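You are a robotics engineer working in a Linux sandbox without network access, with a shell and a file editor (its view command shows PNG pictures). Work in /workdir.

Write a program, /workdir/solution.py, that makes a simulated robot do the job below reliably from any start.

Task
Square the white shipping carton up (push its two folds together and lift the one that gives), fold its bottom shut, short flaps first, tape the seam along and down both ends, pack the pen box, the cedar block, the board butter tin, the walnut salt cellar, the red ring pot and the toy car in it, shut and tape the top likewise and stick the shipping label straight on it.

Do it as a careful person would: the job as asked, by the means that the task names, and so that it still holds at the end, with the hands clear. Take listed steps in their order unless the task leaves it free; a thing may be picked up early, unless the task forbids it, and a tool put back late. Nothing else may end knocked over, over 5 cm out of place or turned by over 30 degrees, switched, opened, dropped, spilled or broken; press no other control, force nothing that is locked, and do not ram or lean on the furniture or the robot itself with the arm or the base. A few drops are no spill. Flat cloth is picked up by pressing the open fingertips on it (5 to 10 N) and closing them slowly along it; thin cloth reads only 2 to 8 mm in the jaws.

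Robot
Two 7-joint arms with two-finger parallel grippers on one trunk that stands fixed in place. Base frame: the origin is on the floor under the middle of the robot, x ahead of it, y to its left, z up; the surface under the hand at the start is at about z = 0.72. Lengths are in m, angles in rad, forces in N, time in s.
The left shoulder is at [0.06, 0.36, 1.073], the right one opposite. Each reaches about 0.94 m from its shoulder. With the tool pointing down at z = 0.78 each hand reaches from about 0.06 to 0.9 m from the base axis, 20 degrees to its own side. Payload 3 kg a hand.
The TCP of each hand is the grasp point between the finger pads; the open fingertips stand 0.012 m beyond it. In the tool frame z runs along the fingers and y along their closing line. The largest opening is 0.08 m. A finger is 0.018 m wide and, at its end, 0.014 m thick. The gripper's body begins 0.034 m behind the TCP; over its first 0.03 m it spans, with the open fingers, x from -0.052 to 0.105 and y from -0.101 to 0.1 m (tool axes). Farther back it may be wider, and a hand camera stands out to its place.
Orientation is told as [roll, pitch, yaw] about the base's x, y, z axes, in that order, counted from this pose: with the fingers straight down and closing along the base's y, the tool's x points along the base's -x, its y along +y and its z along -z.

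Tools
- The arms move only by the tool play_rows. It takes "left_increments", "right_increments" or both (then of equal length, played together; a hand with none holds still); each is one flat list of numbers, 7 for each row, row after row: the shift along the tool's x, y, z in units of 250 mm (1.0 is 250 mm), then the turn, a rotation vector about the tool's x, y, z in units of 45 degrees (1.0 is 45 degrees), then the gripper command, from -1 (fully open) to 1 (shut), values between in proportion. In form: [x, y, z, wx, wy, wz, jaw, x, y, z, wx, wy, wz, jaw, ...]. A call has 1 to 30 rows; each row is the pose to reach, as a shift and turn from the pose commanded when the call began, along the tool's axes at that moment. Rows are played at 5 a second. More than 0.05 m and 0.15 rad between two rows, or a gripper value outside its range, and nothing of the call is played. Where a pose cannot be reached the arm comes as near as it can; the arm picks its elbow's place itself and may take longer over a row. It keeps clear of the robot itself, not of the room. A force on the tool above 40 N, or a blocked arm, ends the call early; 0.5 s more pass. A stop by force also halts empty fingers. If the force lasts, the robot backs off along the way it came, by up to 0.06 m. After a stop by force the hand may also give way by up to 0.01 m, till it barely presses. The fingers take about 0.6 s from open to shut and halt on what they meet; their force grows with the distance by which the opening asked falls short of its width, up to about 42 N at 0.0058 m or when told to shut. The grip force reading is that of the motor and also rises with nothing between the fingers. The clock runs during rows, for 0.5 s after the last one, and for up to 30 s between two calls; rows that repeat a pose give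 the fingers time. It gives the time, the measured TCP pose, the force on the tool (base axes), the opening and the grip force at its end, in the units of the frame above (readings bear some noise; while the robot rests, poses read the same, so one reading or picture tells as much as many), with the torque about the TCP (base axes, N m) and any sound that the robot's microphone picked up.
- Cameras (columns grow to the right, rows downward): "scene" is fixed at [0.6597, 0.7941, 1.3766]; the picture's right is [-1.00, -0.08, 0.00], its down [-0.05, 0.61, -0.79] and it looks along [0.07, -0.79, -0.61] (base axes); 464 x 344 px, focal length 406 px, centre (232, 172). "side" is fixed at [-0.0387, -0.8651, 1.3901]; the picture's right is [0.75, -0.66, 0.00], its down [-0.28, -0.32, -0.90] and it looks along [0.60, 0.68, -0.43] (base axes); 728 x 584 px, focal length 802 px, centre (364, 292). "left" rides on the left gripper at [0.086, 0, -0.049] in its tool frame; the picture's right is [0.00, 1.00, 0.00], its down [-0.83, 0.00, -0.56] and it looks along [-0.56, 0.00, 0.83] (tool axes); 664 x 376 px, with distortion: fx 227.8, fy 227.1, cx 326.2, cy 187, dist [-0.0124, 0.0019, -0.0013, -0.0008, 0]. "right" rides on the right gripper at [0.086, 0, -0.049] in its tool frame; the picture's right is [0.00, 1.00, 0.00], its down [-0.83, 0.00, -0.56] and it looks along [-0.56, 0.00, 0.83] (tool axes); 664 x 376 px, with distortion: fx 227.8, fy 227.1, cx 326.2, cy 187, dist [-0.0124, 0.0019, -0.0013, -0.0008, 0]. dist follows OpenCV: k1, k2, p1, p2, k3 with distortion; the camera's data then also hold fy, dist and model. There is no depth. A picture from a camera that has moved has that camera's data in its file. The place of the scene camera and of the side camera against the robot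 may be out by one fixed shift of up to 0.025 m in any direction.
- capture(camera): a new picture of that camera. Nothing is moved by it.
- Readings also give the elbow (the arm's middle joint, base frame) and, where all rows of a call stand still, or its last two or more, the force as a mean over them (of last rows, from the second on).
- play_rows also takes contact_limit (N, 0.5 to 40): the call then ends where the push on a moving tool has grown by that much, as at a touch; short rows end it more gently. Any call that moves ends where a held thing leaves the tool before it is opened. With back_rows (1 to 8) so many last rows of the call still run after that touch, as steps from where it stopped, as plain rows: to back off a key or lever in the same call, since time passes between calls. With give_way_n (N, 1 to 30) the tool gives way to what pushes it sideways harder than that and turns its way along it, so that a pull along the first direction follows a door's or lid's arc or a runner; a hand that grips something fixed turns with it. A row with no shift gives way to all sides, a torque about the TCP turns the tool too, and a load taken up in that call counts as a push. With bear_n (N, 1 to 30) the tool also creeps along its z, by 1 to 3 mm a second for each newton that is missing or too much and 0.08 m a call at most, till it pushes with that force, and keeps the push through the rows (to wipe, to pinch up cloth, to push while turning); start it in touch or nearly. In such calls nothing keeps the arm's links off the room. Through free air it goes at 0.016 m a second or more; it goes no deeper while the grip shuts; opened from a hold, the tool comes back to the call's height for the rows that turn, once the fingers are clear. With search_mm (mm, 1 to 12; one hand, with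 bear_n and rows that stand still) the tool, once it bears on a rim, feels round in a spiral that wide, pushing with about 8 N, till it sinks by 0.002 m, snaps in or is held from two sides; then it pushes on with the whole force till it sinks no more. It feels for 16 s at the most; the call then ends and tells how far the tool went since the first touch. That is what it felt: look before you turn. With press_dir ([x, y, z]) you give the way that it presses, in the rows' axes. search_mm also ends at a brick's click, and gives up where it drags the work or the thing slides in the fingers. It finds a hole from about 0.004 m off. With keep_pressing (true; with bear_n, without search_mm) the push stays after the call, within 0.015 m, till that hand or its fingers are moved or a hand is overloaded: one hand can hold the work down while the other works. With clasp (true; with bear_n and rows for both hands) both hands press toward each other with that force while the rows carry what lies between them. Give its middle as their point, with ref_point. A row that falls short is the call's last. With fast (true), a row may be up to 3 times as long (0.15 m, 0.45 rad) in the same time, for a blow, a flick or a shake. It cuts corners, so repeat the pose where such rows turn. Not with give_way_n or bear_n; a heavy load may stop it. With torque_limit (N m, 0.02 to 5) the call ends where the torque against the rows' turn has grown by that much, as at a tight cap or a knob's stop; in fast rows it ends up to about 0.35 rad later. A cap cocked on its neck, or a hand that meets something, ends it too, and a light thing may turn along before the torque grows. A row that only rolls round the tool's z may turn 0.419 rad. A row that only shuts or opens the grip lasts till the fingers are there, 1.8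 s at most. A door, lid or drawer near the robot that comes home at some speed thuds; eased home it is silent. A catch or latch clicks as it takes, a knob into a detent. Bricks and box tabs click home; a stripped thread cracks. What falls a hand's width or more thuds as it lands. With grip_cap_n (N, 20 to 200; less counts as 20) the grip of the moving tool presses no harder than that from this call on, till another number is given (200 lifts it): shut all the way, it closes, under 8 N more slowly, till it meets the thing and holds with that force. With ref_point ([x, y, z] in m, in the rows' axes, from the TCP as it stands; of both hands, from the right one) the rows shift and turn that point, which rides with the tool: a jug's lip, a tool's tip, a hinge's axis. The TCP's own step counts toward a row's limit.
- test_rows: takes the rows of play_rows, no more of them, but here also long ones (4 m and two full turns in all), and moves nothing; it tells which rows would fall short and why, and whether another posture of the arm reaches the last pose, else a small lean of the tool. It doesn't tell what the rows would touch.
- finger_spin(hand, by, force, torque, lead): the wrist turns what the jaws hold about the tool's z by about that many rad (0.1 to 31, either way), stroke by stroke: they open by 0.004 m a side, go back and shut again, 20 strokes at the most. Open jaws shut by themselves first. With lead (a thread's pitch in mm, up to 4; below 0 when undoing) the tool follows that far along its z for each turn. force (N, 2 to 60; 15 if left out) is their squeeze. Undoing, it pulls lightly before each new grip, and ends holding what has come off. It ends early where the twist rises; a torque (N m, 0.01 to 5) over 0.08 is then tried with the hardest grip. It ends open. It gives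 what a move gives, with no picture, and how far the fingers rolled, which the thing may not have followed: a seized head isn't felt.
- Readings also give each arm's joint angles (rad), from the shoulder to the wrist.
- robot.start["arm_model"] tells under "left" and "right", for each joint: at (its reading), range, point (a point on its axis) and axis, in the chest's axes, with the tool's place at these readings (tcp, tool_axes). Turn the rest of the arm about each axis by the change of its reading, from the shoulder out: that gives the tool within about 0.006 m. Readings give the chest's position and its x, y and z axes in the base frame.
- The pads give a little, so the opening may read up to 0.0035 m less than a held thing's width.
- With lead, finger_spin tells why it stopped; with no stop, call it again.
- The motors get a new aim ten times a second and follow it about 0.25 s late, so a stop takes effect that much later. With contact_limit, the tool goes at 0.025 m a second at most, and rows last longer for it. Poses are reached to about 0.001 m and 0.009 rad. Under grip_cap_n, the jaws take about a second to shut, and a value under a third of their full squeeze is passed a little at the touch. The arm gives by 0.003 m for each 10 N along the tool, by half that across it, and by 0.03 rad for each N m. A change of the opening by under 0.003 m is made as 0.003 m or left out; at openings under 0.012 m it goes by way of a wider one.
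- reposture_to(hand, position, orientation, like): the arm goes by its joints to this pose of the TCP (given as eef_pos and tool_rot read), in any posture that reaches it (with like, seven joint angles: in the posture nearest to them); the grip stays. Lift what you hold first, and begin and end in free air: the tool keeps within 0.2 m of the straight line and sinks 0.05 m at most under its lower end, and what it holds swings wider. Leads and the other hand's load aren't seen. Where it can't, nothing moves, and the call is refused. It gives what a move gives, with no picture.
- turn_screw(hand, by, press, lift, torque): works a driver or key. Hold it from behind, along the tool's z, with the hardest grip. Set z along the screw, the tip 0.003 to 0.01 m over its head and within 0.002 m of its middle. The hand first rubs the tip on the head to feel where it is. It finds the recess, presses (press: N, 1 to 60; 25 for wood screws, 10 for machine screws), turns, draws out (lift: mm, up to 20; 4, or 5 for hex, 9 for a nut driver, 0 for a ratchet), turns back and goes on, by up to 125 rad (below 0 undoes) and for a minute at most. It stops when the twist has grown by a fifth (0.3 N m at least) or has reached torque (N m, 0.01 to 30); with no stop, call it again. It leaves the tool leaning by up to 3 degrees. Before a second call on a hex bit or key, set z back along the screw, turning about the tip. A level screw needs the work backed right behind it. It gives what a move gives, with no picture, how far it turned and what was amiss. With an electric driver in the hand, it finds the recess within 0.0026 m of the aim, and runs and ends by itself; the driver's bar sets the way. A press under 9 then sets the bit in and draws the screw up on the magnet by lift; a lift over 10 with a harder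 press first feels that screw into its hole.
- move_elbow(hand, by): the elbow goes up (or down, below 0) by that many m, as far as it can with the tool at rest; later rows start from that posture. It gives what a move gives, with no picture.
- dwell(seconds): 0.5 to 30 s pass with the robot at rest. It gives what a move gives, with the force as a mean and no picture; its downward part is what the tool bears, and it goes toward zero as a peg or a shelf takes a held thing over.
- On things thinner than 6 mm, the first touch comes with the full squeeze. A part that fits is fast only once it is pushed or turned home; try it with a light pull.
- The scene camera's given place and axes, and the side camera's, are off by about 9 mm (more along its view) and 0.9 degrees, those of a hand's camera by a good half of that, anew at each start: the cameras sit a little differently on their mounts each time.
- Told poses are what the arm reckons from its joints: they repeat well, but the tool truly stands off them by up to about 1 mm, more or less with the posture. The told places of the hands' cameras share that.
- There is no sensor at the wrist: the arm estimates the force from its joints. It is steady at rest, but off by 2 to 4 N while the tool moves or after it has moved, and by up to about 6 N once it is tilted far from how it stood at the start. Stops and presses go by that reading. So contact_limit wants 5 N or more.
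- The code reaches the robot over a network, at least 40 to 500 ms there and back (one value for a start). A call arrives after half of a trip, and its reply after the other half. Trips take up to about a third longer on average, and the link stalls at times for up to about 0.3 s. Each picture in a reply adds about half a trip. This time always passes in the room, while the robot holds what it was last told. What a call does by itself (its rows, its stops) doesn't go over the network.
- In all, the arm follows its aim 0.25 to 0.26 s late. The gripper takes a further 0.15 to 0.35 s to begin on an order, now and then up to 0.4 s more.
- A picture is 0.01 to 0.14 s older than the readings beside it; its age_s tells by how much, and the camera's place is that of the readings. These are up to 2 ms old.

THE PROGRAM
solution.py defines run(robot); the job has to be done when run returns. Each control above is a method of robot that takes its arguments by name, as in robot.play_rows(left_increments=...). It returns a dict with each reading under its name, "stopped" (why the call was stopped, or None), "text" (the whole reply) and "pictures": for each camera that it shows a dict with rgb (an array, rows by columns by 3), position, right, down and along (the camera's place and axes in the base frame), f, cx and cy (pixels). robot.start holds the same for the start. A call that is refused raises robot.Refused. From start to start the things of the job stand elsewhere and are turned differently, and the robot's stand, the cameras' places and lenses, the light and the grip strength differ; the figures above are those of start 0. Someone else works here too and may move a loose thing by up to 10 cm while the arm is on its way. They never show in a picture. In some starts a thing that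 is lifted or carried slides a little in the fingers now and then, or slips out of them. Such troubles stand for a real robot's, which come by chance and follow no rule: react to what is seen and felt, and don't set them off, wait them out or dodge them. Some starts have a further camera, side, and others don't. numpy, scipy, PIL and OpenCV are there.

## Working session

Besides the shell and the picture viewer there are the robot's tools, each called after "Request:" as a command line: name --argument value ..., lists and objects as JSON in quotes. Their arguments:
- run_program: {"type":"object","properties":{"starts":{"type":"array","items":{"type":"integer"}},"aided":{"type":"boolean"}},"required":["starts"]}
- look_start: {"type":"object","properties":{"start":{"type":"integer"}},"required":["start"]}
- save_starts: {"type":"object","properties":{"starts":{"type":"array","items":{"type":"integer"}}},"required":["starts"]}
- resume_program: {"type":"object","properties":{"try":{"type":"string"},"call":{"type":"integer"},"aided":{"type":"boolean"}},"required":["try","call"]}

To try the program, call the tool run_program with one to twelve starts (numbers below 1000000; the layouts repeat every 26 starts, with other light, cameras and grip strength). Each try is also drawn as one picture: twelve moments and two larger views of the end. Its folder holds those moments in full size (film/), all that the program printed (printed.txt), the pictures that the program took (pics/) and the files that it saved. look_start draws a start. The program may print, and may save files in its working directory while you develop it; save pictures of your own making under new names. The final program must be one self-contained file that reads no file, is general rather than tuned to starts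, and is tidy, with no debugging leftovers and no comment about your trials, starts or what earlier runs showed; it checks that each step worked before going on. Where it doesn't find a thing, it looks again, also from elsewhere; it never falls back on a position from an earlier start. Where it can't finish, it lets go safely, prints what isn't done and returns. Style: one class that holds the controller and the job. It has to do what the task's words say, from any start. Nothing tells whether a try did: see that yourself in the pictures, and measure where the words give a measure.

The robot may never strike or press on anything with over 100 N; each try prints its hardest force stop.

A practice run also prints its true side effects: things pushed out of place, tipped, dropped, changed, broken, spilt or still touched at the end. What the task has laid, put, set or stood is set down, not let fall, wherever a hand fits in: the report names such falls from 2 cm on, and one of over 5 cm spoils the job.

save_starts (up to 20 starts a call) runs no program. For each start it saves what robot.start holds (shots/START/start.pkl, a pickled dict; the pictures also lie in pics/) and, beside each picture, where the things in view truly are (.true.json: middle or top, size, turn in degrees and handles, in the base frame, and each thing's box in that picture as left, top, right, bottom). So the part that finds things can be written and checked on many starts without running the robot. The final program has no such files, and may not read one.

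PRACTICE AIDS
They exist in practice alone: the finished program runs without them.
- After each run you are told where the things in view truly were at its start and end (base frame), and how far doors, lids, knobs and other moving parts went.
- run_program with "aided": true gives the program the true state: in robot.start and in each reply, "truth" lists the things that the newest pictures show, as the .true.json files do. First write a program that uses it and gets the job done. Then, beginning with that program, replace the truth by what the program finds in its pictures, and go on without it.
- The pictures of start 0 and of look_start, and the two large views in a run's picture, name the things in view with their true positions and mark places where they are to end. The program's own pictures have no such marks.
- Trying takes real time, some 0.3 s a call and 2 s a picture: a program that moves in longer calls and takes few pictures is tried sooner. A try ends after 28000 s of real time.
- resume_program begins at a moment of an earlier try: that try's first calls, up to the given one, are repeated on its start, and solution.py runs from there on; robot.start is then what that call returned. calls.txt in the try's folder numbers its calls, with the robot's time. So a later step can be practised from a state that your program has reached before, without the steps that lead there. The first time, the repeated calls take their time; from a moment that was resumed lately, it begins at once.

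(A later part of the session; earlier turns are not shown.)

```bash
cd /workdir; cat src/p3_job.py src/p4_job.py; cat src/aid.py
```

```text
    # ------------------------------------------------------------------ squaring the carton up

    @staticmethod
    def at_left_fold(flat, push, lean=0.0):
        return flat @ frame([0, 0.129 - push, 0.0135], turn(X, lean) @ aim(-Z, Y))

    @staticmethod
    def at_right_fold(flat, angle, push):
        y = -0.129 - 0.17 * cos(angle) - BOARD * min(1, 1.2 * sin(angle)) + push
        z = max(0.0135, 0.0045 + 0.17 * sin(angle) - np.interp(angle, [80, 100], [0, 0.004]))
        return flat @ frame([0, y, z], aim(-Z, Y))

    def push_folds(self):
        """Slide the flat carton to a clear place, push its folds together and lift the right one."""
        goal = on_table(0.68, -0.055, 0)
        self.travel(raised(self.at_left_fold(self.tube, 0), 0.22), raised(self.at_right_fold(self.tube, 0, 0), 0.22))
        self.see_tube(self.look(*HANDS))
        flat = self.tube
        left, right = self.at_left_fold(flat, -0.006, 12), self.at_right_fold(flat, 0, -0.008)
        self.travel([(raised(left, 0.1), 0.04), raised(left, 0.03)], [(raised(right, 0.1), 0.04), raised(right, 0.03)])
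        self.move(left, right, contact_limit=12)
        way = [blend(flat, goal, t) for t in np.linspace(0, 1, 6)]
        self.move([self.at_left_fold(at, 0.007, 12) for at in way],
                  [self.at_right_fold(at, 0, 0.007) for at in way], pace=0.006, twist=2)
        self.tube = goal
        if (self.give("left") - self.give("right"))[1] < 0.004:
            raise Trouble("the folds are not between the hands")
        self.move(self.at_left_fold(goal, 0.014), self.at_right_fold(goal, 0, 0.014), pace=0.003, twist=3)
        arc = [(angle, np.interp(angle, [8, 25], [0.014, 0.003])) for angle in (6, 10, 15, 20, 25, 33, 42, 50)]
        self.move([self.at_left_fold(goal, push) for _, push in arc],
                  [self.at_right_fold(goal, angle, push) for angle, push in arc], pace=0.008)
        self.move(right=[self.at_right_fold(goal, angle, 0.003) for angle in (40, 30, 20)]
                  + [self.at_right_fold(goal, 8, -0.006)], pace=0.015)
        self.move(left=self.at_left_fold(goal, -0.005), pace=0.005)
        self.shear = 10

    def break_creases(self):
        """Pin the lowest flap down and fold the tube well past square, so that it stays open."""
        tube, start, level = self.tube, self.shear, aim([cos(12), 0, -sin(12)], Z)

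        def pin(x, z):
            return tube @ frame([x, -0.065, z], level)

        def arc(first, last, count):
            return [self.at_right_fold(tube, angle, 0.002) for angle in np.linspace(first, last, count)]

        self.travel(right=PARKED["right"])
        self.reposture("left", frame([0.50, 0.1, 0.95], level), "hold flap")
        near = self.at_right_fold(tube, start, -0.008)
        self.travel([(pin(-0.21, 0.21), 0), pin(-0.19, 0.1), pin(-0.17, 0.018)],
                    [(raised(near, 0.22), 0.04), raised(near, 0.15), raised(near, 0.03)])
        self.move([pin(-0.133, 0.018), pin(-0.133, 0.0095)], near, pace=0.008)
        self.move(right=arc(start, 125, 29), pace=0.02)
        self.attempt(right=arc(126, 135, 10), contact_limit=10)
        self.move(right=arc(128, 75, 11) + [self.at_right_fold(tube, 55, -0.005)], pace=0.03)
        self.shear = 74
        self.move([pin(-0.133, 0.025), pin(-0.2, 0.04)], raised(self.aimed["right"], 0.05), pace=0.02)
        self.travel([pin(-0.22, 0.21), frame([0.46, 0.14, 1.0], level)], [self.lifted("right"), PARKED["right"]])
        self.reset("left")

    @staticmethod
    def clasp(middle, half, roll, droop):
        """Both hands on either side of a frame's origin, fingertips that far out along its y."""
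        reach = half + FINGERTIP * cos(droop) + 0.007 * abs(sin(droop))
        return {hand: middle @ frame(side * reach * Y, turn(Y, roll) @ aim(-side * Y, Z) @ turn(Y, -droop))
                for hand, side in SIDE.items()}

    def close_clasp(self, poses):
        self.move(**poses, pace=0.005)
        if sum(self.give(hand) @ poses[hand][:3, 2] for hand in HANDS) > -0.004:
            raise Trouble("the carton is not between the hands")

    def move_clasped(self, stations, **options):
        self.move(**{hand: [station[hand] for station in stations] for hand in HANDS}, **options)

    def stand_up(self):
        """Clasp the end walls and stand the tube on its top flaps."""
        held = self.tube @ frame([0, -0.13 * cos(self.shear) / sin(self.shear), 0.13])
        self.park(*HANDS)
        for hand in HANDS:
            self.reposture(hand, self.clasp(shifted(held, [-0.04, 0, 0.12]), 0.19, -35, 13)[hand], "clasp")
        self.travel(**{hand: (T, 0.05) for hand, T in self.clasp(held, 0.15, -35, 13).items()})
        self.close_clasp(self.clasp(held, 0.118, -35, 13))
        x, y = WORKPLACE[:2]
        stations = [self.clasp(raised(held, 0.06), 0.118, -35, 13)]
        stations += [self.clasp(frame([x + 0.043 * sin(a), y, 0.9 + 0.043 * cos(a)]), 0.118, a - 35, 13)
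                     for a in range(0, 91, 10)]
        self.move_clasped(stations, pace=0.02, twist=6)
        self.box = on_table(x, y, -90)
        down = frame([x + 0.043, y, TABLE + 0.136])
        self.move(**self.clasp(down, 0.118, 55, 13), pace=0.008)
        self.move(**self.clasp(down, 0.15, 55, 13), pace=0.01)
        self.travel(**self.clasp(raised(down, 0.2), 0.2, 0, 30))
        self.reset(*HANDS)

    # ------------------------------------------------------------------ moving the box

    def stands_at(self, place):
        distance, angle = apart(self.box, on_table(*place))
        return distance < 0.015 and angle < 4

    def place_box(self, place):
        self.park(*HANDS)
        (self.drag_box if abs(self.flaps[0, -1]) < 15 else self.slide_box)(on_table(*place))

    def drag_box(self, goal):
        """Pinch the open box's right flap and lead the box over the table."""
        pinch = frame([0, 0.068 * sin(self.flaps[0, -1]) - HALF_WIDTH, self.deck + 0.068], aim(-Z, -X))
        self.travel(right=[self.lifted("right"), (raised(self.box @ pinch, 0.075), 0.04)])
        self.move(right=self.box @ pinch, contact_limit=10)
        self.grip("right", 0, grip_cap_n=20)
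        self.move(right=[blend(self.box, goal, t) @ pinch for t in np.linspace(0, 1, 9)], pace=0.015, twist=4.5)
        self.box = goal
        self.grip("right", 0.04)

    def slide_box(self, goal):
        """Clasp the side walls and slide the box over the table."""
        def held(box, half, lift=0.0):
            return self.clasp(raised(box, min(self.deck - 0.022, 0.14) + lift), half, 0, 13)

        for hand in HANDS:
            self.reposture(hand, held(self.box, 0.16, 0.2)[hand], "clasp")
        self.travel(**{hand: (T, 0.07) for hand, T in held(self.box, 0.115).items()})
        self.close_clasp(held(self.box, 0.084))
        self.move_clasped([held(blend(self.box, goal, t), 0.084) for t in np.linspace(0, 1, 5)], pace=0.01, twist=3)
        self.box = goal
        self.move(**held(goal, 0.115), pace=0.01)
        self.travel(**held(goal, 0.16, 0.2))
        self.reset(*HANDS)

    def turn_over(self):
        """Clasp the side walls and turn the box onto its taped bottom."""
        def held(box, height, roll, half=0.084):
            return self.clasp(raised(box, height), half, roll, 13 * cos(roll))

        if not self.stands_at(WORKPLACE):
            return self.place_box(WORKPLACE)
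        goal = on_table(*WORKPLACE)
        self.park(*HANDS)
        for hand in HANDS:
            self.reposture(hand, held(self.box, 0.28, -180, 0.15)[hand], "turn over")
        self.travel(**{hand: (T, 0.07) for hand, T in held(self.box, 0.115, -180, 0.11).items()})
        self.close_clasp(held(self.box, 0.115, -180))
        self.move_clasped([held(self.box, 0.19, roll) for roll in range(-180, 1, 10)], pace=0.02, twist=6)
        self.box, self.deck, self.flaps, self.strips = goal, UPRIGHT, dict.fromkeys(FLAPS, 0), 0
        self.move_clasped([held(goal, 0.19, 0), held(goal, 0.088, 0)], pace=0.015)
        self.move(**held(goal, 0.079, 0), pace=0.003)
        self.move(**held(goal, 0.079, 0, 0.12), pace=0.01)
        self.travel(**held(goal, 0.28, 0, 0.16))
        self.reset(*HANDS)

    # ------------------------------------------------------------------ flaps

    def on_deck(self, p, R=np.eye(3)):
        """A pose given in the box's axes, from the middle of its upper opening."""
        return self.box @ frame(np.asarray(p) + self.deck * Z, R)

    def midway(self):
        """Where the middle between the long flaps' edges lies across the box."""
        return np.clip(FLAP * (sin(self.flaps[0, -1]) - sin(self.flaps[0, 1])) / 2, -0.003, 0.003)

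    def at_short_flap(self, end, angle, press=0.004):
        """The shut fingertips ride on a short flap without sliding: on its edge, and past level on their corner."""
        inward = -end * X
        along, outward = inward * sin(angle) + Z * cos(angle), Z * sin(angle) - inward * cos(angle)
        if angle <= 90:
            tip = FLAP * along - 0.007 * inward - np.interp(angle, [40, 70], [press, 0]) * along
        else:
            tip = (FLAP - 0.019) * along + 0.014 * inward
        hinge = [end * HALF_LENGTH, 0.026 + self.midway(), SHORT_HINGE - LONG_HINGE]
        return self.on_deck(hinge + tip + 0.002 * outward * sin(angle) + FINGERTIP * Z, aim(-Z, -Y))

    def fold_short_flap(self, end):
        """Fold a short flap well into the box, so that it springs back only part of the way."""
        start = self.flaps[end, 0]
        first = self.at_short_flap(end, start)
        over = TABLE + self.deck + FLAP + 0.045
        self.park("left")
        self.travel(right=[(raised(first, over - first[2, 3]), 0), raised(first, 0.012)])
        self.grip("right", 0)
        self.move(right=first, pace=0.005)
        self.move(right=[self.at_short_flap(end, angle) for angle in np.linspace(start, 125, 26)], contact_limit=16)
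        self.flaps[end, 0] = 65
        self.move(right=[self.at_short_flap(end, angle, 0) for angle in np.linspace(125, 65, 7)], pace=0.03)

    def at_long_flap(self, side, angle, press=0.004):
        """The fingertips on the edge of a long flap, leaning in from its side."""
        inward = -side * Y
        along, outward = inward * sin(angle) + Z * cos(angle), Z * sin(angle) - inward * cos(angle)
        R = turn(X, -side * 30) @ aim(-Z, side * Y)
        tip = side * HALF_WIDTH * Y + (FLAP - np.interp(angle, [45, 80], [press, 0])) * along + 0.002 * outward
        if angle >= 60:
            tip -= 0.008 * (along + R[:, 0])
        return self.on_deck(tip - FINGERTIP * R[:, 2], R)

    def long_arc(self, side, start, end, press=0.004):
        angles = np.linspace(start, end, int(abs(end - start) / 5) + 2)
        return [self.at_long_flap(side, angle, press) for angle in angles]

    def fold_right_flap(self):
        """The left hand keeps the short flaps down until the right long flap covers them."""
        holder = self.on_deck([0, 0.044, 0.009], aim(-Z, Y))
        first, across = self.at_long_flap(-1, self.flaps[0, -1]), self.box[:3, 1]
        self.travel([(raised(holder, 0.12), 0.08), raised(holder, 0.05)],
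                    [(raised(first, 0.06), 0.06), raised(first, 0.015)])
        self.move(left=holder, contact_limit=14)
        self.move(right=first, pace=0.005)
        self.move(right=self.long_arc(-1, self.flaps[0, -1], 40), pace=0.02)
        self.move(left=[shifted(holder, 0.11 * Z + 0.01 * across), shifted(holder, 0.13 * Z + 0.1 * across)], pace=0.02)
        self.move(right=self.long_arc(-1, 40, 92), pace=0.02)
        self.flaps.update({(0, -1): 42, (1, 0): 87, (-1, 0): 87})
        self.move(right=self.long_arc(-1, 90, 40, 0)[::2]
                  + [raised(self.at_long_flap(-1, 40), 0.03), shifted(first, 0.05 * Z - 0.1 * across)], pace=0.02)

    def fold_left_flap(self):
        first = self.at_long_flap(1, self.flaps[0, 1])
        self.travel(left=[(raised(first, 0.06), 0.06), raised(first, 0.01)], right=PARKED["right"])
        self.move(left=first, pace=0.005)
        self.move(left=self.long_arc(1, self.flaps[0, 1], 92), pace=0.02)
        self.flaps[0, 1] = 42
        self.move(left=self.long_arc(1, 90, 40, 0)[::2] + [raised(self.at_long_flap(1, 40), 0.05)], pace=0.02)



import pickle, base64, time, builtins, traceback
LOG = open("log.txt", "w")


def print(*a, show=True):
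    builtins.print(*a, file=LOG, flush=True)
    if show: builtins.print(*[str(x)[:200] for x in a])


def log(*a):
    print(*a, show=False)


class Dev(CartonPacker):
    calls = 0
    step = ""

    def call(self, control, **a):
        self.calls += 1
        r = super().call(control, **a)
        self._heard = " ".join(l[7:] for l in r["text"].splitlines() if l.startswith("heard"))
        if any(w in self._heard for w in ("thud", "crack", "bang")): print("HEARD", self.calls, self.step, self._heard)
        return r

    def where(self):
        return [f"{f.name}:{f.lineno}" for f in traceback.extract_stack() if f.name in CartonPacker.__dict__ and f.name not in ("attempt", "move", "travel", "play", "where", "run", "achieve", "grip", "roll", "move_clasped")]

    def play(self, rows, **o):
        self._heard = ""
        stop = super().play(rows, **o)
        s = f"[{self.calls} {self.readings['time_s']:.0f}s] {(self.where() or ['?'])[-1]}"
        B = self.box if self.box is not None else on_table(0, 0, 0)
        for h in rows:
            P, e = self.pose(h), self.give(h) @ B[:3, :3] * 1000
            s += f" | {h[0]} {np.round(P[:3,3],3).tolist()} e{e.round(1).tolist()} F{np.round(self.force(h) @ B[:3, :3]).astype(int).tolist()} g{self.gap(h):.4f}"
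            if h == "right" and self.unload == self.return_gun:
                r = (np.linalg.inv(self.on_deck([0, 0, 0])) @ self.aimed[h] @ self.roller)[:3, 3]
                s += f" G{self.readings['right_grip_force']:.0f} roller{r[::2].round(4).tolist()} give{(self.give(h, self.roller[:3, 3]) @ B[:3, :3] * 1000).round(1).tolist()}"
        log(s.replace(", ", ","), self._heard)
        if stop:
            log("   STOP", self.calls, stop[:150], {h: self.readings[h + "_joint angles"] for h in rows} if "short" in stop else "")
        if HOOK: exec(HOOK, {**globals(), "self": self, "where": self.where(), "rows": rows})
        return stop

    def things(self):
        return {t["name"].replace("white shipping carton", "C"): t for t in self.readings.get("truth", [])}

    def true_box(self, T):
        t = T["C"]; yaw = heading(self.box) + wrap(t["yaw"] - heading(self.box), 180)
        c = np.array(t["centre"]); v = turn(Z, yaw) @ Y
        if "C back wall" in T: m = (c + T["C back wall"]["centre"]) / 2
        else: m = c + v * 0.087 * np.sign(v @ (self.box[:3, 3] - c))
        box = on_table(m[0], m[1], yaw); flaps = {k: 0.0 for k in FLAPS}
        for n, f in T.items():
            if "flap" in n and f["pivot"][2] > TABLE + self.deck - 0.02:
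                p = apply(np.linalg.inv(box), f["pivot"])
                flaps[(int(np.sign(p[0])), 0) if abs(p[0]) > abs(p[1]) else (0, int(np.sign(p[1])))] = f["now"]
        return box, flaps

    def capture(self, hand):
        reply = self.call("capture", camera=hand)
        r = self.make_view(hand, reply["pictures"][hand])
        pickle.dump(dict(view=SimpleNamespace(**{**r.__dict__, "tones": None, "clear": None}), truth=reply.get("truth"), step=self.step, call=self.calls, where=self.where(),
                         state={k: getattr(self, k, None) for k in ("box", "deck", "flaps", "tube", "shear", "strips")},
                         tool={h: self.pose(h) for h in HANDS}), open(f"view_{self.calls:03d}_{hand}.pkl", "wb"))
        self._seen = {**getattr(self, "_seen", {}), **self.things()}
        return r

    def look(self, *hands):
        self._seen = {}
        return super().look(*hands)

    def spot(self, view, name, *a):
        found = score, T, tip = super().spot(view, name, *a)
        t = self._seen.get("red tape gun" if name == "tape gun" else name)
        log("   spot", name, round(float(score), 2), T[:3, 3].round(4), round(heading(T), 1), f'tip{tip}', t and (t["centre"], t["yaw"], t.get("tilt")))
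        return found

    def refine(self, views, outline, p, slack, reaches=(4, 3, 2, 2)):
        q, share = super().refine(views, outline, p, slack, reaches)
        if len(reaches) == 4 and self.tube is not None: log("   fit", q[:2].round(4), q[2:].round(1).tolist(), round(float(share), 2))
        return q, share

    def coverage(self, view, colour, points):
        c = super().coverage(view, colour, points)
        if colour == "tape": log("   tape", view.hand, c.round(1).tolist() if False else " ".join(f"{x:.1f}" for x in c))
        return c

    def see_box(self, views):
        super().see_box(views)
        if "C" in self._seen:
            box, flaps = self.true_box(self._seen)
            goods = [f"{n.split()[-1]} {apply(np.linalg.inv(box), t['centre']).round(3).tolist()} y{t.get('yaw')} t{t.get('tilt')}" for n, t in self._seen.items() if n in self.packed]
            log("   true", box[:2, 3].round(4), round(heading(box)), [flaps[f] for f in FLAPS], "; ".join(goods).replace(", ", ","))

    def save(self, name):
        state = {k: v for k, v in self.__dict__.items() if k not in ("robot", "readings", "views", "unload") and not k.startswith("_")}
        pickle.dump({**state, "calls": self.calls}, open(f"state_{name}.pkl", "wb"))

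    def steps(self):
        steps = super().steps()
        self._names = [s[0] for s in steps]
        return steps[FIRST or 0:None if LAST is None else LAST + 1]

    def achieve(self, step):
        what = step.words
        k = self._names.index(what); self.step = what
        self.save(k)
        log(f"== {k} {what} call={self.calls} t={self.readings['time_s']:.0f} real={time.time()-T0:.0f}")
        ok = super().achieve(step)
        if self.tries > 1: print(f"-- {k} {what}: {self.tries} tries, call {self.calls}")
        self.save(k + 1)
        return ok


def run(robot):
    global T0
    T0 = time.time()
    job = Dev(robot)
    if STATE:
        job.__dict__.update(pickle.loads(base64.b64decode(STATE)))
    exec(CODE, {**globals(), 'job': job, 'self': job})
    if not ONLY: job.run()
    print(f"== end call={job.calls} t={job.readings['time_s']:.0f} real={time.time()-T0:.0f}")
```

```bash
cd /workdir; ls runs | tail -14; cat dev/ed.py; cat dev/fake.py; grep -h -E "DROP|TROUBLE|Trouble|While|Not done|done\." runs/096_start132/log.txt | head -40
```

```text
094_start1047
095_start1047
096_start130
096_start131
096_start132
096_start133
096_start134
096_start135
096_start136
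096_start137
096_start138
096_start139
096_start142
096_start150
def edit(p, *pairs):
    p="/workdir/src/"+p; s=open(p).read()
    for a,b in pairs:
        if isinstance(a,tuple):
            i=s.index(a[0]); j=s.index(a[1],i) if a[1] else len(s); s=s[:i]+b+s[j:]
        else:
            assert s.count(a)==1,(p,a,s.count(a)); s=s.replace(a,b)
    open(p,"w").write(s)
"""kinematic dry run of the whole job"""
import sys, glob, numpy as np, math
sys.path.insert(0, '/workdir/dev')
import kin
src = "".join(open(f).read() for f in sorted(glob.glob("/workdir/src/p[0-8]*.py")))
M = {}; exec(compile(src, "job", "exec"), M); globals().update({k: v for k, v in M.items() if not k.startswith("__")})
class Fake(CartonPacker):
    def __init__(s):
        s.q = {h: kin.ARM[h].at.copy() for h in HANDS}; s.aimed = {h: kin.ARM[h].fk(s.q[h]) for h in HANDS}
        super().__init__(SimpleNamespace(start={})); s.verbose = True; s.bad = 0
    def pose(s, h): return s.aimed[h]
    def force(s, h): return np.zeros(3)
    def gap(s, h): return max(s.opening[h], getattr(s, "waist", .022) if h == "left" else .022)
    def give(s, h, p=None):
        w = " ".join(s.where())
        if "push_folds" in w: return SIDE[h] * .005 * Y
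        if "straddle" in w: return .005 * Z
        if "close_clasp" in w: return -.005 * s.aimed[h][:3, 2]
        if "tape_far" in w: return .005 * X
        if "tape_seam" in w: return .0036 * Z if (np.linalg.inv(s.on_deck([0,0,0])) @ s.aimed[h] @ s.roller)[2,3] < .011 else 0 * Z
        return -.002 * X
    def where(s):
        import traceback
        return [f"{f.name}:{f.lineno}" for f in traceback.extract_stack() if f.filename == "job" and f.name not in ("attempt", "move", "travel", "run", "achieve", "roll")]
    def play(s, rows, **o):
        s.sounds += "rip"
        for h, path in rows.items():
            A = kin.ARM[h]; worst = 0; mm = 9
            for T, g in path:
                s.q[h], (d, a) = A.ik(T, s.q[h], it=30); w = d + .1 * a
                m = min((s.q[h] - A.lo).min(), (A.hi - s.q[h]).min())
                if w > worst: worst, wq, wp = w, s.q[h].round(2), T[:3, 3].round(3)
                if m < mm: mm, mq = m, s.q[h].round(2)
                s.aimed[h], s.opening[h] = T, g
            if worst > .002:
                s.bad += 1; print("SHORT", h, round(worst, 3), wp, wq, s.where())
            elif s.verbose and (mm < .1 or mq[3] < .6): print("tight", h, mq, s.where())
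    def reposture(s, h, T, p):
        s.q[h], (d, a) = kin.ARM[h].ik(T, POSTURES[p][h]); s.aimed[h] = T
        if d + .1 * a > .002: print("REPOSTURE SHORT", h, d, a, s.where())
    def capture(s, h): return None
    places = {'pen box': (.929, .218, -93), 'cedar block': (.759, .184, -97), 'board butter tin': (.85, .271, -94), 'walnut salt cellar': (.844, .177, -94), 'red ring pot': (.765, .278, -94), 'toy car': (.687, .233, -90),
              'order board': (.8,.22,-90), 'tape gun': (.737, -.467, 0), 'shipping label': (.924, -.32, -90)}
    def spot(s, v, name, *a):
        if name in GOODS: s.waist = GOODS[name].waist
        p = s.places[name]
        if name in GOODS and GOODS[name].length == GOODS[name].width: p = (*p[:2], heading(a[0]))
        return Sighting(1, raised(on_table(*p), .015 * (name in GOODS)), 0)
    def pick(s, n, g): s.waist = GOODS[n].waist; s.held = n; print('  pick', n, round(heading(g)), 'lean', round(math.degrees(math.acos(-s.over_good(n, g)[2, 2])), 1)); return super().pick(n, g)
    def put_down(s, h, rest, *a):
        if h == 'left': s.places = {**s.places, s.held: (*rest[:2, 3], -90)}; print("aside", s.held, rest[:3, 3])
        return super().put_down(h, rest, *a)
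    def draw_nearer(s, n, g): super().draw_nearer(n, g); print('  drag', n); s.places = {**s.places, n: (*(g[:2, 3] + (DRAWN_TO - from_shoulder(g)) * outward(g)[:2]), s.places[n][2])}
    def fit_mounts(s, v): s.tube = on_table(.74, -.035, 0); s.shear = 2
    def see_box(s, *a): pass
    see_tube = see_box
    def coverage(s, *a): return np.ones(3)
    def is_labelled(s): return s.tries > 0
    def achieve(s, what, *a): print("==", what); return super().achieve(what, *a)
if __name__ == "__main__":
    if len(sys.argv) == 1: Fake().run()
    import json
    for n in sys.argv[1:]:
        f = Fake(); f.places = dict(f.places); f.tube = f.box = on_table(*WORKPLACE); f.deck = UPRIGHT; print("layout", n)
        for p in glob.glob(f"/workdir/shots/{n}/pics/*.true.json"):
            d = json.load(open(p))
            for t in d if isinstance(d, list) else d["things"]:
                if t["name"] in GOODS: f.places[t["name"]] = (*t["centre"][:2], t["yaw"])
        f.reset(*HANDS)
        for name in GOODS: f.find_carton(); f.pack(name)
DROP pack the pen box 3 22 17 [0.82  0.208 0.828]
While trying to pack the pen box: test drop
DROP pack the cedar block 6 16 21 [0.711 0.133 0.928]
While trying to pack the cedar block: test drop
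DROP pack the walnut salt cellar 6 19 -17 [0.701 0.081 0.852]
While trying to pack the walnut salt cellar: test drop
DROP pack the red ring pot 8 21 -17 [0.702 0.081 0.852]
While trying to pack the red ring pot: test drop
While trying to pack the red ring pot: something is in the way of the red ring pot
While trying to pack the red ring pot: stopped in row 19 (left hand): the force on the tool passed its limit at 90 N (the readings are from after the stop); the commanded pose is now the measured one
While trying to pack the red ring pot: stopped in row 9 (left hand): the force on the tool passed its limit at 42 N (the readings are from after the stop); the commanded pose is now the measured one
While trying to pack the red ring pot: stopped in row 9 (left hand): the force on the tool passed its limit at 59 N (the readings are from after the stop); the commanded pose is now the measured one
While trying to pack the red ring pot: stopped in row 9 (left hand): the force on the tool passed its limit at 40 N (the readings are from after the stop); the commanded pose is now the measured one
While trying to pack the toy car: stopped in row 9 (left hand): the force on the tool passed its limit at 54 N (the readings are from after the stop); the commanded pose is now the measured one
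While trying to pack the toy car: stopped in row 9 (left hand): the force on the tool passed its limit at 51 N (the readings are from after the stop); the commanded pose is now the measured one
While trying to pack the toy car: stopped in row 9 (left hand): the force on the tool passed its limit at 57 N (the readings are from after the stop); the commanded pose is now the measured one
While trying to pack the toy car: stopped in row 9 (left hand): the force on the tool passed its limit at 40 N (the readings are from after the stop); the commanded pose is now the measured one
While trying to pack the toy car: stopped in row 9 (left hand): the force on the tool passed its limit at 50 N (the readings are from after the stop); the commanded pose is now the measured one
While trying to pack the toy car: stopped in row 9 (left hand): the force on the tool passed its limit at 54 N (the readings are from after the stop); the commanded pose is now the measured one
While trying to put the order board back: stopped in row 9 (left hand): the force on the tool passed its limit at 73 N (the readings are from after the stop); the commanded pose is now the measured one
While trying to put the order board back: stopped in row 9 (left hand): the force on the tool passed its limit at 73 N (the readings are from after the stop); the commanded pose is now the measured one
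While trying to put the order board back: stopped in row 9 (left hand): the force on the tool passed its limit at 46 N (the readings are from after the stop); the commanded pose is now the measured one
While trying to put the order board back: stopped in row 10 (left hand): the force on the tool passed its limit at 69 N (the readings are from after the stop); the commanded pose is now the measured one
While trying to put the order board back: stopped in row 10 (left hand): the force on the tool passed its limit at 91 N (the readings are from after the stop); the commanded pose is now the measured one
While trying to put the order board back: stopped in row 9 (left hand): the force on the tool passed its limit at 84 N (the readings are from after the stop); the commanded pose is now the measured one
Not done: pack the red ring pot; pack the toy car; put the order board back.
```

```bash
cd /workdir; cat src/p5_job.py
```

```text
    # ------------------------------------------------------------------ taping
    # A station of the gun is its roller's place along the seam, its height over the deck and the gun's slope.

    def straddle(self):
        """The left fingers press both long flaps shut near the close end, one on each."""
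        pose = self.on_deck([-0.08, 0, 0.012], turn(Y, -15) @ aim(-Z, -X))
        self.travel(left=[(raised(pose, 0.113), 0.08), raised(pose, 0.075)])
        self.move(left=[raised(pose, 0.048), (raised(pose, 0.033), 0.06), (raised(pose, 0.018), 0.046),
                        (raised(pose, 0.007), 0.04), raised(pose, -0.002)], pace=0.005)
        if not 0.002 < self.give("left")[2] < 0.011:
            raise Trouble("the long flaps do not lie shut")

    def step_aside(self):
        """Take the left hand off the flaps and out to the box's side."""
        up = raised(self.aimed["left"], 0.03)
        self.move(left=up, pace=0.01)
        self.move(left=(shifted(up, 0.1 * self.box[:3, 1] + 0.03 * Z), 0.06))

    @staticmethod
    def at_gun(gun, forward=0.008):
        """The grasp close behind the gun's roll, where a weak grip still presses the roller on."""
        return gun @ frame([forward, 0, 0.029], DOWN @ turn(Y, -17))

    def find_gun(self):
        lookouts = [frame([0.70, -0.45, 1.0], DOWN), frame([0.62, -0.36, 1.08], DOWN),
                    self.viewpoint([0.76, -0.46, TABLE], -110, 35, 0.36)]
        gun, = self.sight("right", ["tape gun"], [(lookout, on_table(0.75, -0.45, 0)) for lookout in lookouts]).values()
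        return self.home_in("right", "tape gun", gun, lambda T: T @ frame([-0.01, 0, 0.21], DOWN))

    def handle_width(self):
        return 0.034 if self.tips["tape gun"] % 180 else 0.022

    def grip_handle(self, hand):
        if abs(self.grip(hand, 0, grip_cap_n=200) - self.handle_width()) > 0.003:
            raise Trouble("the jaws missed the tape gun's handle")

    def take_gun(self, gun):
        def tipped(tip):  # its plate then leaves the fingers less room
            return gun @ GUN_SAG[tip] @ frame([-0.033, 0, 0.002], turn(Y, 4))

        def come_down(T):
            self.move(right=[(self.at_gun(T @ frame(0.05 * Z), 0), 0.06), self.at_gun(T, 0)], contact_limit=10)

        if self.tips["tape gun"] == 90:  # on edge it looks alike either way up: feel for the higher handle
            come_down(raised(tipped(270), 0.008))
            self.tips["tape gun"] = 270 if self.grip("right", 0, grip_cap_n=20) > 0.015 else 90
            self.grip("right", 0.06)
        if self.tips["tape gun"]:
            gun = tipped(self.tips["tape gun"])
        else:
            seen = self.home_in("right", "tape gun", gun, lambda T: raised(self.at_gun(T, 0), 0.07))
            if apart(gun, seen)[0] > 0.012 or self.tips["tape gun"]:
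                raise Trouble("the tape gun has moved")
        come_down(gun)
        self.grip("right", self.handle_width() + 0.005)
        self.move(right=self.at_gun(gun), pace=0.002)
        self.grip_handle("right")
        self.gun_rest = self.aimed["right"] if self.gun_rest is None else self.gun_rest
        self.unload = partial(self.lay_gun_down, 0.05)
        self.move(right=raised(self.aimed["right"], 0.02), pace=0.004)

    def lay_gun_down(self, clearance=0.22):
        if self.put_down("right", self.gun_rest, clearance) and not self.tips["tape gun"]:
            self.gun_rest = None

    def turn_gun_over(self):
        """The right hand lets the gun hang nose down; the left takes its handle's end, turns it and hands it back."""
        tip, width = self.tips["tape gun"], self.handle_width()
        hanging = frame([0.45, -0.17, 0.98], turn(Z, 15) @ aim(-Y, -Z))
        tail = [hanging @ frame([-0.112, 0, 0.024], turn(X, angle) @ aim(X, -Z))
                for angle in np.linspace(0, -wrap(tip), 3)]
        depth = 0.007 if tip == 180 else -0.005  # after a quarter turn a left finger is in the right camera's way
        first, second = self.at_gun(hanging, -0.016), self.at_gun(hanging @ frame(-depth * Z, turn(Y, 4)), -0.003)
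        away = shifted(first, 0.12 * hanging[:3, 2])
        self.move(right=[self.lifted("right", 0.97), raised(self.gun_rest, 0.22), away, first], pace=0.02, twist=5)
        self.travel(left=[self.lifted("left", 1.14), (raised(tail[0], 0.05), width + 0.028)])
        self.move(left=tail[0], contact_limit=10)
        self.grip_handle("left")
        self.unload = partial(self.put_down, "left", frame([*SPARE_PLACES[0], TABLE + 0.29], DOWN))
        self.grip("right", width + 0.028)
        self.move(right=[first @ frame(-0.045 * Z), away], contact_limit=10)
        self.move(left=tail[1:], twist=5)
        self.tips["tape gun"] = 0
        self.move(right=blend(second, away, 0.3))
        self.attempt(right=second, contact_limit=8)
        self.grip_handle("right")
        self.unload = self.lay_gun_down
        self.grip("left", width + 0.01)
        self.move(left=[raised(tail[2], 0.05), shifted(tail[2], 0.05 * Z + 0.25 * Y)], pace=0.02)
        self.reset("left")
        self.move(right=away, pace=0.02)

    def restore_gun(self):
        """Bring the gun back to its place after it has left the jaws elsewhere."""
        self.park("left")
        gun = self.find_gun()
        distance, angle = apart(self.at_gun(gun), self.gun_rest)
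        if distance < 0.02 and angle < 8 and not self.tips["tape gun"]:
            self.gun_rest = None
        else:
            self.take_gun(gun)
            if self.tips["tape gun"]:
                self.turn_gun_over()
            self.lay_gun_down(0.1)
        self.reset(*HANDS)

    def gun_aloft(self):
        R = turn(Z, 30) @ turn(Y, -20) @ turn(X, 45) @ DOWN @ turn(Y, -17)
        return frame([0.70, -0.38, TABLE + self.deck + 0.21], R)

    def at_roller(self, along, height, slope):
        return self.on_deck([along, 0, height], aim(Y, -X * cos(slope) + Z * sin(slope))) @ np.linalg.inv(self.roller)

    def roll(self, *stations, pace=0.004, twist=4.0):
        self.move(right=[self.at_roller(*station) for station in stations], pace=pace, twist=twist)

    def press_roller(self, stations, normal, enough):
        """Step the roller into a face till the arm gives by enough. Returns the last station and the give."""
        for station in stations:
            self.roll(station)
            give = self.give("right", self.roller[:3, 3]) @ self.box[:3, :3] @ normal
            if give > enough:
                break
        if give < 0.4 * enough:
            raise Trouble("the roller does not meet the box")
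        return station, give

    def tape_far_end(self):
        self.move(right=[self.gun_aloft(), self.at_roller(0.15, 0.04, 84), self.at_roller(0.147, -0.046, 95)], twist=6)
        along = self.press_roller([(u, -0.046, 95) for u in np.arange(0.131, 0.118, -0.003)], X, 0.0075)[0][0]
        self.roll((along - 0.002, -0.035, 95), (along - 0.004, -0.006, 95))
        self.roll((0.128, 0, 94), (0.133, 0.011, 90), (0.125, 0.023, 85), (0.111, 0.023, 80), twist=3)

    def tape_seam(self):
        """Press the roller on the flaps, which tells how far it stands out of the hand, and run it along the seam."""
        (_, height, _), give = self.press_roller([(0.11, h, 80) for h in np.arange(0.0165, -0.002, -0.003)], Z, 0.0035)
        self.roller = self.roller @ frame((0.0138 - height - give) * X)
        self.roll((0.11, 0.0098, 80), (0.05, 0.0098, 80), pace=0.005)
        if "rip" not in self.sounds:
            raise Trouble("the tape is not heard to run off its roll")
        aside = self.on_deck([0, 0.068, 0.0095], turn(X, -40) @ aim(-Z, Y))
        self.step_aside()
        self.move(left=[shifted(aside, 0.06 * self.box[:3, 1] + 0.04 * Z), raised(aside, 0.02)])
        self.move(left=aside, pace=0.005)
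        self.roll((-0.112, 0.0098, 70), pace=0.008)

    def tape_close_end(self):
        """Go wide round the edge, down the wall, and tip the gun till its blade cuts the tape."""
        self.roll((-0.118, 0.017, 60), (-0.133, 0.014, 40), (-0.145, 0.002, 20), (-0.145, -0.009, 14))
        steady = self.on_deck([0.035, 0.058, 0.0085], turn(X, -10) @ aim(-Z, Y))
        self.move(left=[raised(self.aimed["left"], 0.015), raised(steady, 0.015)], pace=0.015)
        self.move(left=steady, pace=0.005)
        along = self.press_roller([(u, -0.009, 14) for u in np.arange(-0.136, -0.123, 0.002)], -X, 0.003)[0][0]
        self.roll((along + 0.001, -0.046, 14))
        self.strips, self.sounds = self.strips + 1, ""
        for slope in (40, 44, 48, 51):
            self.roll((along + 0.00015 * (slope - 10), -0.046, slope), twist=3)
            if "snap" in self.sounds:
                break

    def return_gun(self):
        """Take the gun off the box, the left hand out of its way, and lay it down where it was."""
        roller = np.linalg.inv(self.on_deck([0, 0, 0])) @ self.aimed["right"] @ self.roller
        along, across, height = roller[:3, 3]
        slope = math.degrees(math.atan2(roller[2, 0], -roller[0, 0]))
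        way = []
        if abs(across) < 0.03:
            along = np.clip(1.4 * along, -0.17, 0.15) if height < 0.005 else along
            self.attempt(right=self.at_roller(along, height + 0.02 * (height >= 0.005), slope), pace=0.006)
            way = [self.at_roller(along, 0.05, np.clip(slope, 60, 84)), self.at_roller(max(along, -0.05), 0.08, 72)]
        if way and along < 0.08 and self.aimed["left"][2, 3] < TABLE + self.deck + 0.05:
            self.step_aside()
        self.park("left")
        self.move(right=way + [self.gun_aloft(), raised(self.gun_rest, 0.22)], twist=7)
        self.lay_gun_down()

    def tape(self):
        """Up the far end, along the seam and down the close end in one strip."""
        if not self.stands_at(WORKPLACE):
            return self.place_box(WORKPLACE)
        if self.gun_rest is not None:
            self.restore_gun()
        self.travel(right=PARKED["right"])
        self.straddle()
        self.take_gun(self.find_gun())
        self.move(right=raised(self.aimed["right"], 0.23), pace=0.025)
        self.roller, self.unload = frame(R=turn(Y, 17)) @ frame([-0.171, -0.0335, 0]), self.return_gun
        self.sounds = ""
        self.tape_far_end()
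        self.tape_seam()
        self.tape_close_end()
        self.return_gun()
        self.reset(*HANDS)

    def is_taped(self):
        """Whether the pictures show tape all along the seam and down both ends."""
        if not self.strips:
            return False
        far_end = self.on_deck([HALF_LENGTH, 0, -0.04])[:3, 3]
        with suppress(Trouble):  # as near to that viewpoint as the arm gets is near enough
            self.travel(PARKED["left"], self.viewpoint(far_end, heading(self.box) - 57, 46, 0.2))
        far = self.look("right")
        self.travel(right=PARKED["right"])
        patch = np.array(list(itertools.product((-0.002, 0.002), (-0.012, -0.006, 0.006, 0.012))))
        depths = (0.009, 0.027, 0.044)[:3 if self.strips == 1 else 2]
        seam = [[[u + a, b, 0.002] for a, b in patch] for u in np.arange(-0.11, 0.12, 0.02)]
        ends = [[[[end * 0.124, b, a - depth] for a, b in patch] for depth in depths] for end in (1, -1)]
        deck = self.on_deck([0, 0, 0])
        return all(np.max([self.coverage(view, "tape", apply(deck, points)) for view in views], 0).min() > 0.5
                   for views, points in ((self.views, seam), (far, ends[0]), (self.views, ends[1])))
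```

```bash
cd /workdir; for s in 130 131 135 137 138 150; do echo "--- $s"; grep -h -E "^DROP|^While|Not done|is done" runs/096_start$s/log.txt | cut -c1-170 | uniq -c; done
```

```text
--- 130
      1 DROP pack the pen box 4 21 8 [0.786 0.182 0.828]
      1 While trying to pack the pen box: test drop
      4 While trying to pack the pen box: the fingers do not get round the pen box
      1 While trying to pack the board butter tin: the fingers do not get round the board butter tin
      1 DROP pack the board butter tin 3 21 14 [0.746 0.208 0.828]
      1 While trying to pack the board butter tin: test drop
      1 DROP pack the walnut salt cellar 4 22 17 [0.753 0.13  0.828]
      1 While trying to pack the walnut salt cellar: test drop
      4 While trying to pack the walnut salt cellar: the walnut salt cellar cannot be found
      1 DROP pack the red ring pot 4 21 20 [0.708 0.165 0.828]
      1 While trying to pack the red ring pot: test drop
      1 While trying to pack the toy car: the left hand fell short by 0.166 m and 1 degrees
      1 While trying to pack the toy car: the left hand fell short by 0.172 m and 1 degrees
      1 While trying to pack the toy car: the left hand fell short by 0.185 m and 2 degrees
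      1 While trying to pack the toy car: the left hand fell short by 0.166 m and 1 degrees
      1 While trying to pack the toy car: the left hand fell short by 0.161 m and 1 degrees
      1 Not done: pack the pen box; pack the walnut salt cellar; pack the toy car.
--- 131
      1 DROP pack the pen box 7 21 -18 [0.712 0.134 0.828]
      1 While trying to pack the pen box: test drop
      1 DROP pack the cedar block 8 17 15 [0.705 0.135 0.952]
      1 While trying to pack the cedar block: test drop
      1 While trying to pack the cedar block: the left hand fell short by 0.019 m and 1 degrees
      1 While trying to pack the cedar block: the left hand fell short by 0.023 m and 1 degrees
      1 While trying to pack the cedar block: the left hand fell short by 0.089 m and 0 degrees
      1 While trying to pack the cedar block: the left hand fell short by 0.022 m and 0 degrees
      1 While trying to pack the cedar block: the left hand fell short by 0.093 m and 0 degrees
      1 DROP pack the walnut salt cellar 12 25 13 [0.702 0.08  0.852]
      1 While trying to pack the walnut salt cellar: test drop
      4 While trying to pack the walnut salt cellar: the walnut salt cellar cannot be found
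      1 DROP pack the red ring pot 8 21 -17 [0.702 0.08  0.852]
      1 While trying to pack the red ring pot: test drop
      1 DROP pack the toy car 7 18 0 [0.712 0.133 0.902]
      1 While trying to pack the toy car: test drop
      4 While trying to pack the toy car: the toy car cannot be found
      1 Not done: pack the cedar block; pack the walnut salt cellar; pack the toy car.
--- 135
      1 While trying to pack the pen box: stopped in row 3 (left hand): the held thing left the tool; the commanded pose is now the measured one
      1 DROP pack the pen box 5 21 23 [0.76  0.166 0.828]
      1 While trying to pack the pen box: test drop
      1 While trying to pack the pen box: the fingers do not get round the pen box
      1 While trying to pack the cedar block: stopped in row 2 (left hand): the held thing left the tool; the commanded pose is now the measured one
      1 DROP pack the board butter tin 14 23 7 [0.705 0.131 0.952]
      1 While trying to pack the board butter tin: test drop
      4 While trying to pack the board butter tin: the board butter tin cannot be found
      1 DROP pack the red ring pot 15 22 -22 [0.683 0.022 0.952]
      1 While trying to pack the red ring pot: test drop
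      1 While trying to pack the toy car: the left hand fell short by 0.186 m and 9 degrees
      2 While trying to pack the toy car: the left hand fell short by 0.186 m and 10 degrees
      1 While trying to pack the toy car: the left hand fell short by 0.187 m and 10 degrees
      1 While trying to pack the toy car: the left hand fell short by 0.187 m and 9 degrees
      1 Not done: pack the board butter tin; pack the toy car.
--- 137
      1 DROP pack the pen box 3 22 18 [0.821 0.207 0.828]
      1 While trying to pack the pen box: test drop
      3 While trying to pack the pen box: stopped in row 1 (left hand): the force on the tool changed by as much as was asked; the commanded pose now lies on the row's line, as f
      1 DROP pack the cedar block 4 16 19 [0.713 0.133 0.878]
      1 While trying to pack the cedar block: test drop
      1 DROP pack the board butter tin 5 23 9 [0.706 0.245 0.828]
      1 While trying to pack the board butter tin: test drop
      1 While trying to pack the walnut salt cellar: stopped in row 1 (left hand): the force on the tool changed by as much as was asked; the commanded pose now lies on the row's
      1 While trying to pack the walnut salt cellar: the left hand fell short by 0.070 m and 0 degrees
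      1 While trying to pack the red ring pot: something is in the way of the red ring pot
      1 DROP pack the toy car 6 18 -1 [0.712 0.132 0.878]
      1 While trying to pack the toy car: test drop
      1 The job is done.
--- 138
      1 DROP pack the cedar block 3 17 -14 [0.699 0.134 0.828]
      1 While trying to pack the cedar block: test drop
      1 DROP pack the board butter tin 5 23 7 [0.708 0.244 0.828]
      1 While trying to pack the board butter tin: test drop
      4 While trying to pack the board butter tin: the board butter tin cannot be found
      1 While trying to pack the walnut salt cellar: the fingers do not get round the walnut salt cellar
      1 DROP pack the red ring pot 11 22 10 [0.704 0.079 0.902]
      1 While trying to pack the red ring pot: test drop
      1 DROP pack the toy car 7 18 -22 [0.712 0.132 0.902]
      1 While trying to pack the toy car: test drop
      1 Not done: pack the board butter tin.
--- 150
      1 DROP pack the walnut salt cellar 10 19 -1 [0.697 0.081 0.952]
      1 While trying to pack the walnut salt cellar: test drop
      5 While trying to pack the red ring pot: something is in the way of the red ring pot
      1 DROP pack the toy car 4 18 -11 [0.713 0.133 0.828]
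      1 While trying to pack the toy car: test drop
      1 Not done: pack the red ring pot.
```

```bash
cd /workdir; f(){ grep -n -B$3 -m1 "$2" runs/096_start$1/log.txt | cut -c1-230; echo; }; f 130 "toy car: the left hand fell short" 9; f 131 "cedar block: the left hand fell short" 8;  f 135 "toy car: the left hand fell short" 8; f 137 "cellar: the left hand fell short" 8; f 130 "do not get round the pen" 8;  f 137 "pen box: stopped in row 1" 6; f 138 "do not get round the walnut" 6
```

```text
819-   spot walnut salt cellar 0.16 [0.8669 0.2835 0.735 ] -90.0 tip0 ([1.278, 0.761, 0.018], -166.0, 0)
820-[759 1193s] sight:761 | l [0.701,-0.078,1.021] e[0.2,1.6,1.1] F[-3,1,1] g0.0801 
821-[760 1195s] look:393 | l [0.7,-0.08,1.02] e[-0.1,0.3,-0.4] F[-1,0,2] g0.0801 
822-   spot walnut salt cellar 0.11 [0.6804 0.1391 0.735 ] -90.0 tip0 ([1.278, 0.761, 0.018], -166.0, 0)
823-[762 1198s] sight:761 | l [0.641,-0.13,1.0] e[0.6,0.3,0.4] F[1,1,1] g0.0801 
824-[763 1199s] look:393 | l [0.641,-0.13,1.0] e[0.3,0.1,0.1] F[0,2,0] g0.0801 
825-   spot walnut salt cellar 0.02 [ 0.4171 -0.0364  0.72  ] -90.0 tip0 ([1.278, 0.761, 0.018], -166.0, 0)
826-[765 1204s] home_in:773 | l [0.644,0.223,0.98] e[0.0,0.0,0.0] F[-2,1,2] g0.0801 
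827-   STOP 765 the left hand fell short by 0.166 m and 1 degrees {'left': [-0.871, 1.681, 1.885, 1.869, -1.585, 1.904, -3.648]}
828:While trying to pack the toy car: the left hand fell short by 0.166 m and 1 degrees

435-   spot walnut salt cellar 0.82 [0.797 0.391 0.72 ] -90.0 tip0 ([0.796, 0.391, 0.738], -91.0, 0)
436-   spot red ring pot 0.94 [0.7587 0.2755 0.735 ] -90.0 tip0 ([0.758, 0.276, 0.752], -90.0, 0)
437-   spot toy car 0.97 [0.6807 0.226  0.735 ] 87.5 tip0 ([0.68, 0.227, 0.752], -91.0, 0)
438-[402 738s] home_in:773 | l [0.704,0.08,0.801] e[0.1,-0.3,0.8] F[-1,0,0] g0.0802 
439-[403 739s] look:393 | l [0.704,0.08,0.8] e[0.1,-0.3,-0.1] F[-1,0,0] g0.0802 
440-   spot cedar block 0.81 [0.704  0.0776 0.72  ] -50.7 tip0 ([0.704, 0.08, 0.731], 130.0, 180)
441-[405 740s] pick:1336 | l [0.705,0.079,0.792] e[0.0,0.0,0.0] F[-1,0,0] g0.0802 
442-   STOP 405 the left hand fell short by 0.019 m and 1 degrees {'left': [1.288, 1.721, -1.555, 1.45, 1.723, 1.536, 2.07]}
443:While trying to pack the cedar block: the left hand fell short by 0.019 m and 1 degrees

884-[808 1434s] sight:761 | l [0.7,-0.078,1.02] e[-0.3,0.8,-0.2] F[1,0,2] g0.0775 
885-[809 1434s] look:393 | l [0.699,-0.079,1.02] e[-0.4,0.7,0.3] F[1,0,2] g0.0775 
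886-   spot board butter tin 0.0 [ 0.7817 -0.1953  0.72  ] -90.0 tip0 ([0.8, 0.051, 0.747], 25.0, 86)
887-[811 1438s] sight:761 | l [0.64,-0.129,1.0] e[0.1,0.3,-0.1] F[0,-1,2] g0.0775 
888-[812 1439s] look:393 | l [0.64,-0.129,1.0] e[0.1,0.3,-0.2] F[0,-1,2] g0.0775 
889-   spot board butter tin 0.0 [ 0.7457 -0.0963  0.72  ] -90.0 tip0 ([0.8, 0.051, 0.747], 25.0, 86)
890-[814 1444s] home_in:773 | l [0.69,0.212,1.0] e[0.0,0.0,0.0] F[1,-1,1] g0.0775 
891-   STOP 814 the left hand fell short by 0.186 m and 9 degrees {'left': [-0.792, 1.438, 1.756, 1.667, -1.419, 1.737, -3.648]}
892:While trying to pack the toy car: the left hand fell short by 0.186 m and 9 degrees

633-[576 1046s] push_aside:1386 | l [0.679,-0.108,0.789] e[0.2,0.1,0.1] F[1,1,-1] g0.0000 
634-[577 1047s] push_aside:1387 | l [0.635,-0.1,0.788] e[-0.1,-0.8,-0.2] F[1,0,0] g0.0000 
635-[578 1049s] push_aside:1388 | l [0.636,-0.1,0.776] e[0.0,0.0,0.0] F[1,0,0] g0.0000 
636-   STOP 578 stopped in row 1 (left hand): the force on the tool changed by as much as was asked; the commanded pose now lies on the row's line, as far along as th 
637-While trying to pack the walnut salt cellar: stopped in row 1 (left hand): the force on the tool changed by as much as was asked; the commanded pose now lies on the row's line, as far along as the tool got
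638-[579 1052s] let_go:358 | l [0.644,-0.101,0.805] e[-0.3,0.2,-0.0] F[1,0,-1] g0.0099 | r [0.52,-0.4,1.09] e[-0.0,0.1,0.7] F[0,1,0] g0.0796 
639-[580 1053s] reset:333 | l [0.642,-0.1,0.98] e[0.0,0.0,0.0] F[1,0,-1] g0.0099 
640-   STOP 580 the left hand fell short by 0.070 m and 0 degrees {'left': [0.543, 1.159, 0.34, 0.454, -0.178, 1.798, -1.059]}
641:While trying to pack the walnut salt cellar: the left hand fell short by 0.070 m and 0 degrees

269-   spot pen box 0.75 [0.8327 0.1804 0.735 ] -92.5 tip0 ([0.822, 0.182, 0.783], -94.0, 11)
270-[270 494s] home_in:773 | l [0.832,0.18,0.819] e[-0.4,0.0,0.2] F[-2,0,1] g0.0801 
271-[271 495s] look:393 | l [0.832,0.181,0.819] e[-0.2,0.2,0.3] F[-2,1,1] g0.0801 
272-   spot pen box 0.74 [0.8289 0.1834 0.735 ] -93.2 tip0 ([0.822, 0.182, 0.783], -94.0, 11)
273-[273 497s] pick:1336 | l [0.831,0.209,0.794] e[0.4,-0.4,0.2] F[0,1,1] g0.0801 
274-[274 500s] pick:1337 | l [0.831,0.209,0.794] e[0.4,-0.5,0.2] F[0,1,1] g0.0558 
275-[275 502s] pick:1338 | l [0.831,0.209,0.782] e[0.0,0.0,0.0] F[-1,1,2] g0.0558 
276-   STOP 275 stopped in row 1 (left hand): the force on the tool changed by as much as was asked; the commanded pose now lies on the row's line, as far along as th 
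277:While trying to pack the pen box: the fingers do not get round the pen box

306-[296 564s] home_in:773 | l [0.806,0.178,0.845] e[-0.1,-0.3,-0.1] F[0,0,0] g0.0799 
307-[297 565s] look:393 | l [0.806,0.178,0.845] e[-0.3,-0.1,-0.0] F[0,0,0] g0.0799 
308-   spot pen box 0.85 [0.8802 0.1646 0.735 ] 65.0 tip0 ([0.874, 0.162, 0.755], -113.0, 90)
309-[299 567s] draw_nearer:1313 | l [0.843,0.174,0.805] e[-0.3,-0.0,-0.5] F[0,0,-1] g0.0799 
310-[300 569s] draw_nearer:1314 | l [0.845,0.173,0.782] e[0.0,0.0,0.0] F[-1,-2,2] g0.0799 
311-   STOP 300 stopped in row 1 (left hand): the force on the tool changed by as much as was asked; the commanded pose now lies on the row's line, as far along as th 
312:While trying to pack the pen box: stopped in row 1 (left hand): the force on the tool changed by as much as was asked; the commanded pose now lies on the row's line, as far along as the tool got

587-[546 938s] look:393 | l [0.802,0.402,0.81] e[-0.0,0.1,0.0] F[0,-2,0] g0.0800 
588-   spot walnut salt cellar 0.92 [0.7993 0.3977 0.72  ] -90.0 tip0 ([0.801, 0.4, 0.738], -85.0, 0)
589-[548 939s] pick:1336 | l [0.8,0.401,0.786] e[0.5,-0.5,1.2] F[0,-2,3] g0.0798 
590-[549 940s] pick:1337 | l [0.799,0.401,0.785] e[0.1,-0.4,-0.3] F[0,-1,0] g0.0707 
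591-[550 942s] pick:1338 | l [0.8,0.401,0.784] e[0.0,0.0,0.0] F[1,-2,2] g0.0707 
592-   STOP 550 stopped in row 1 (left hand): the force on the tool changed by as much as was asked; the commanded pose now lies on the row's line, as far along as th 
593:While trying to pack the walnut salt cellar: the fingers do not get round the walnut salt cellar
```

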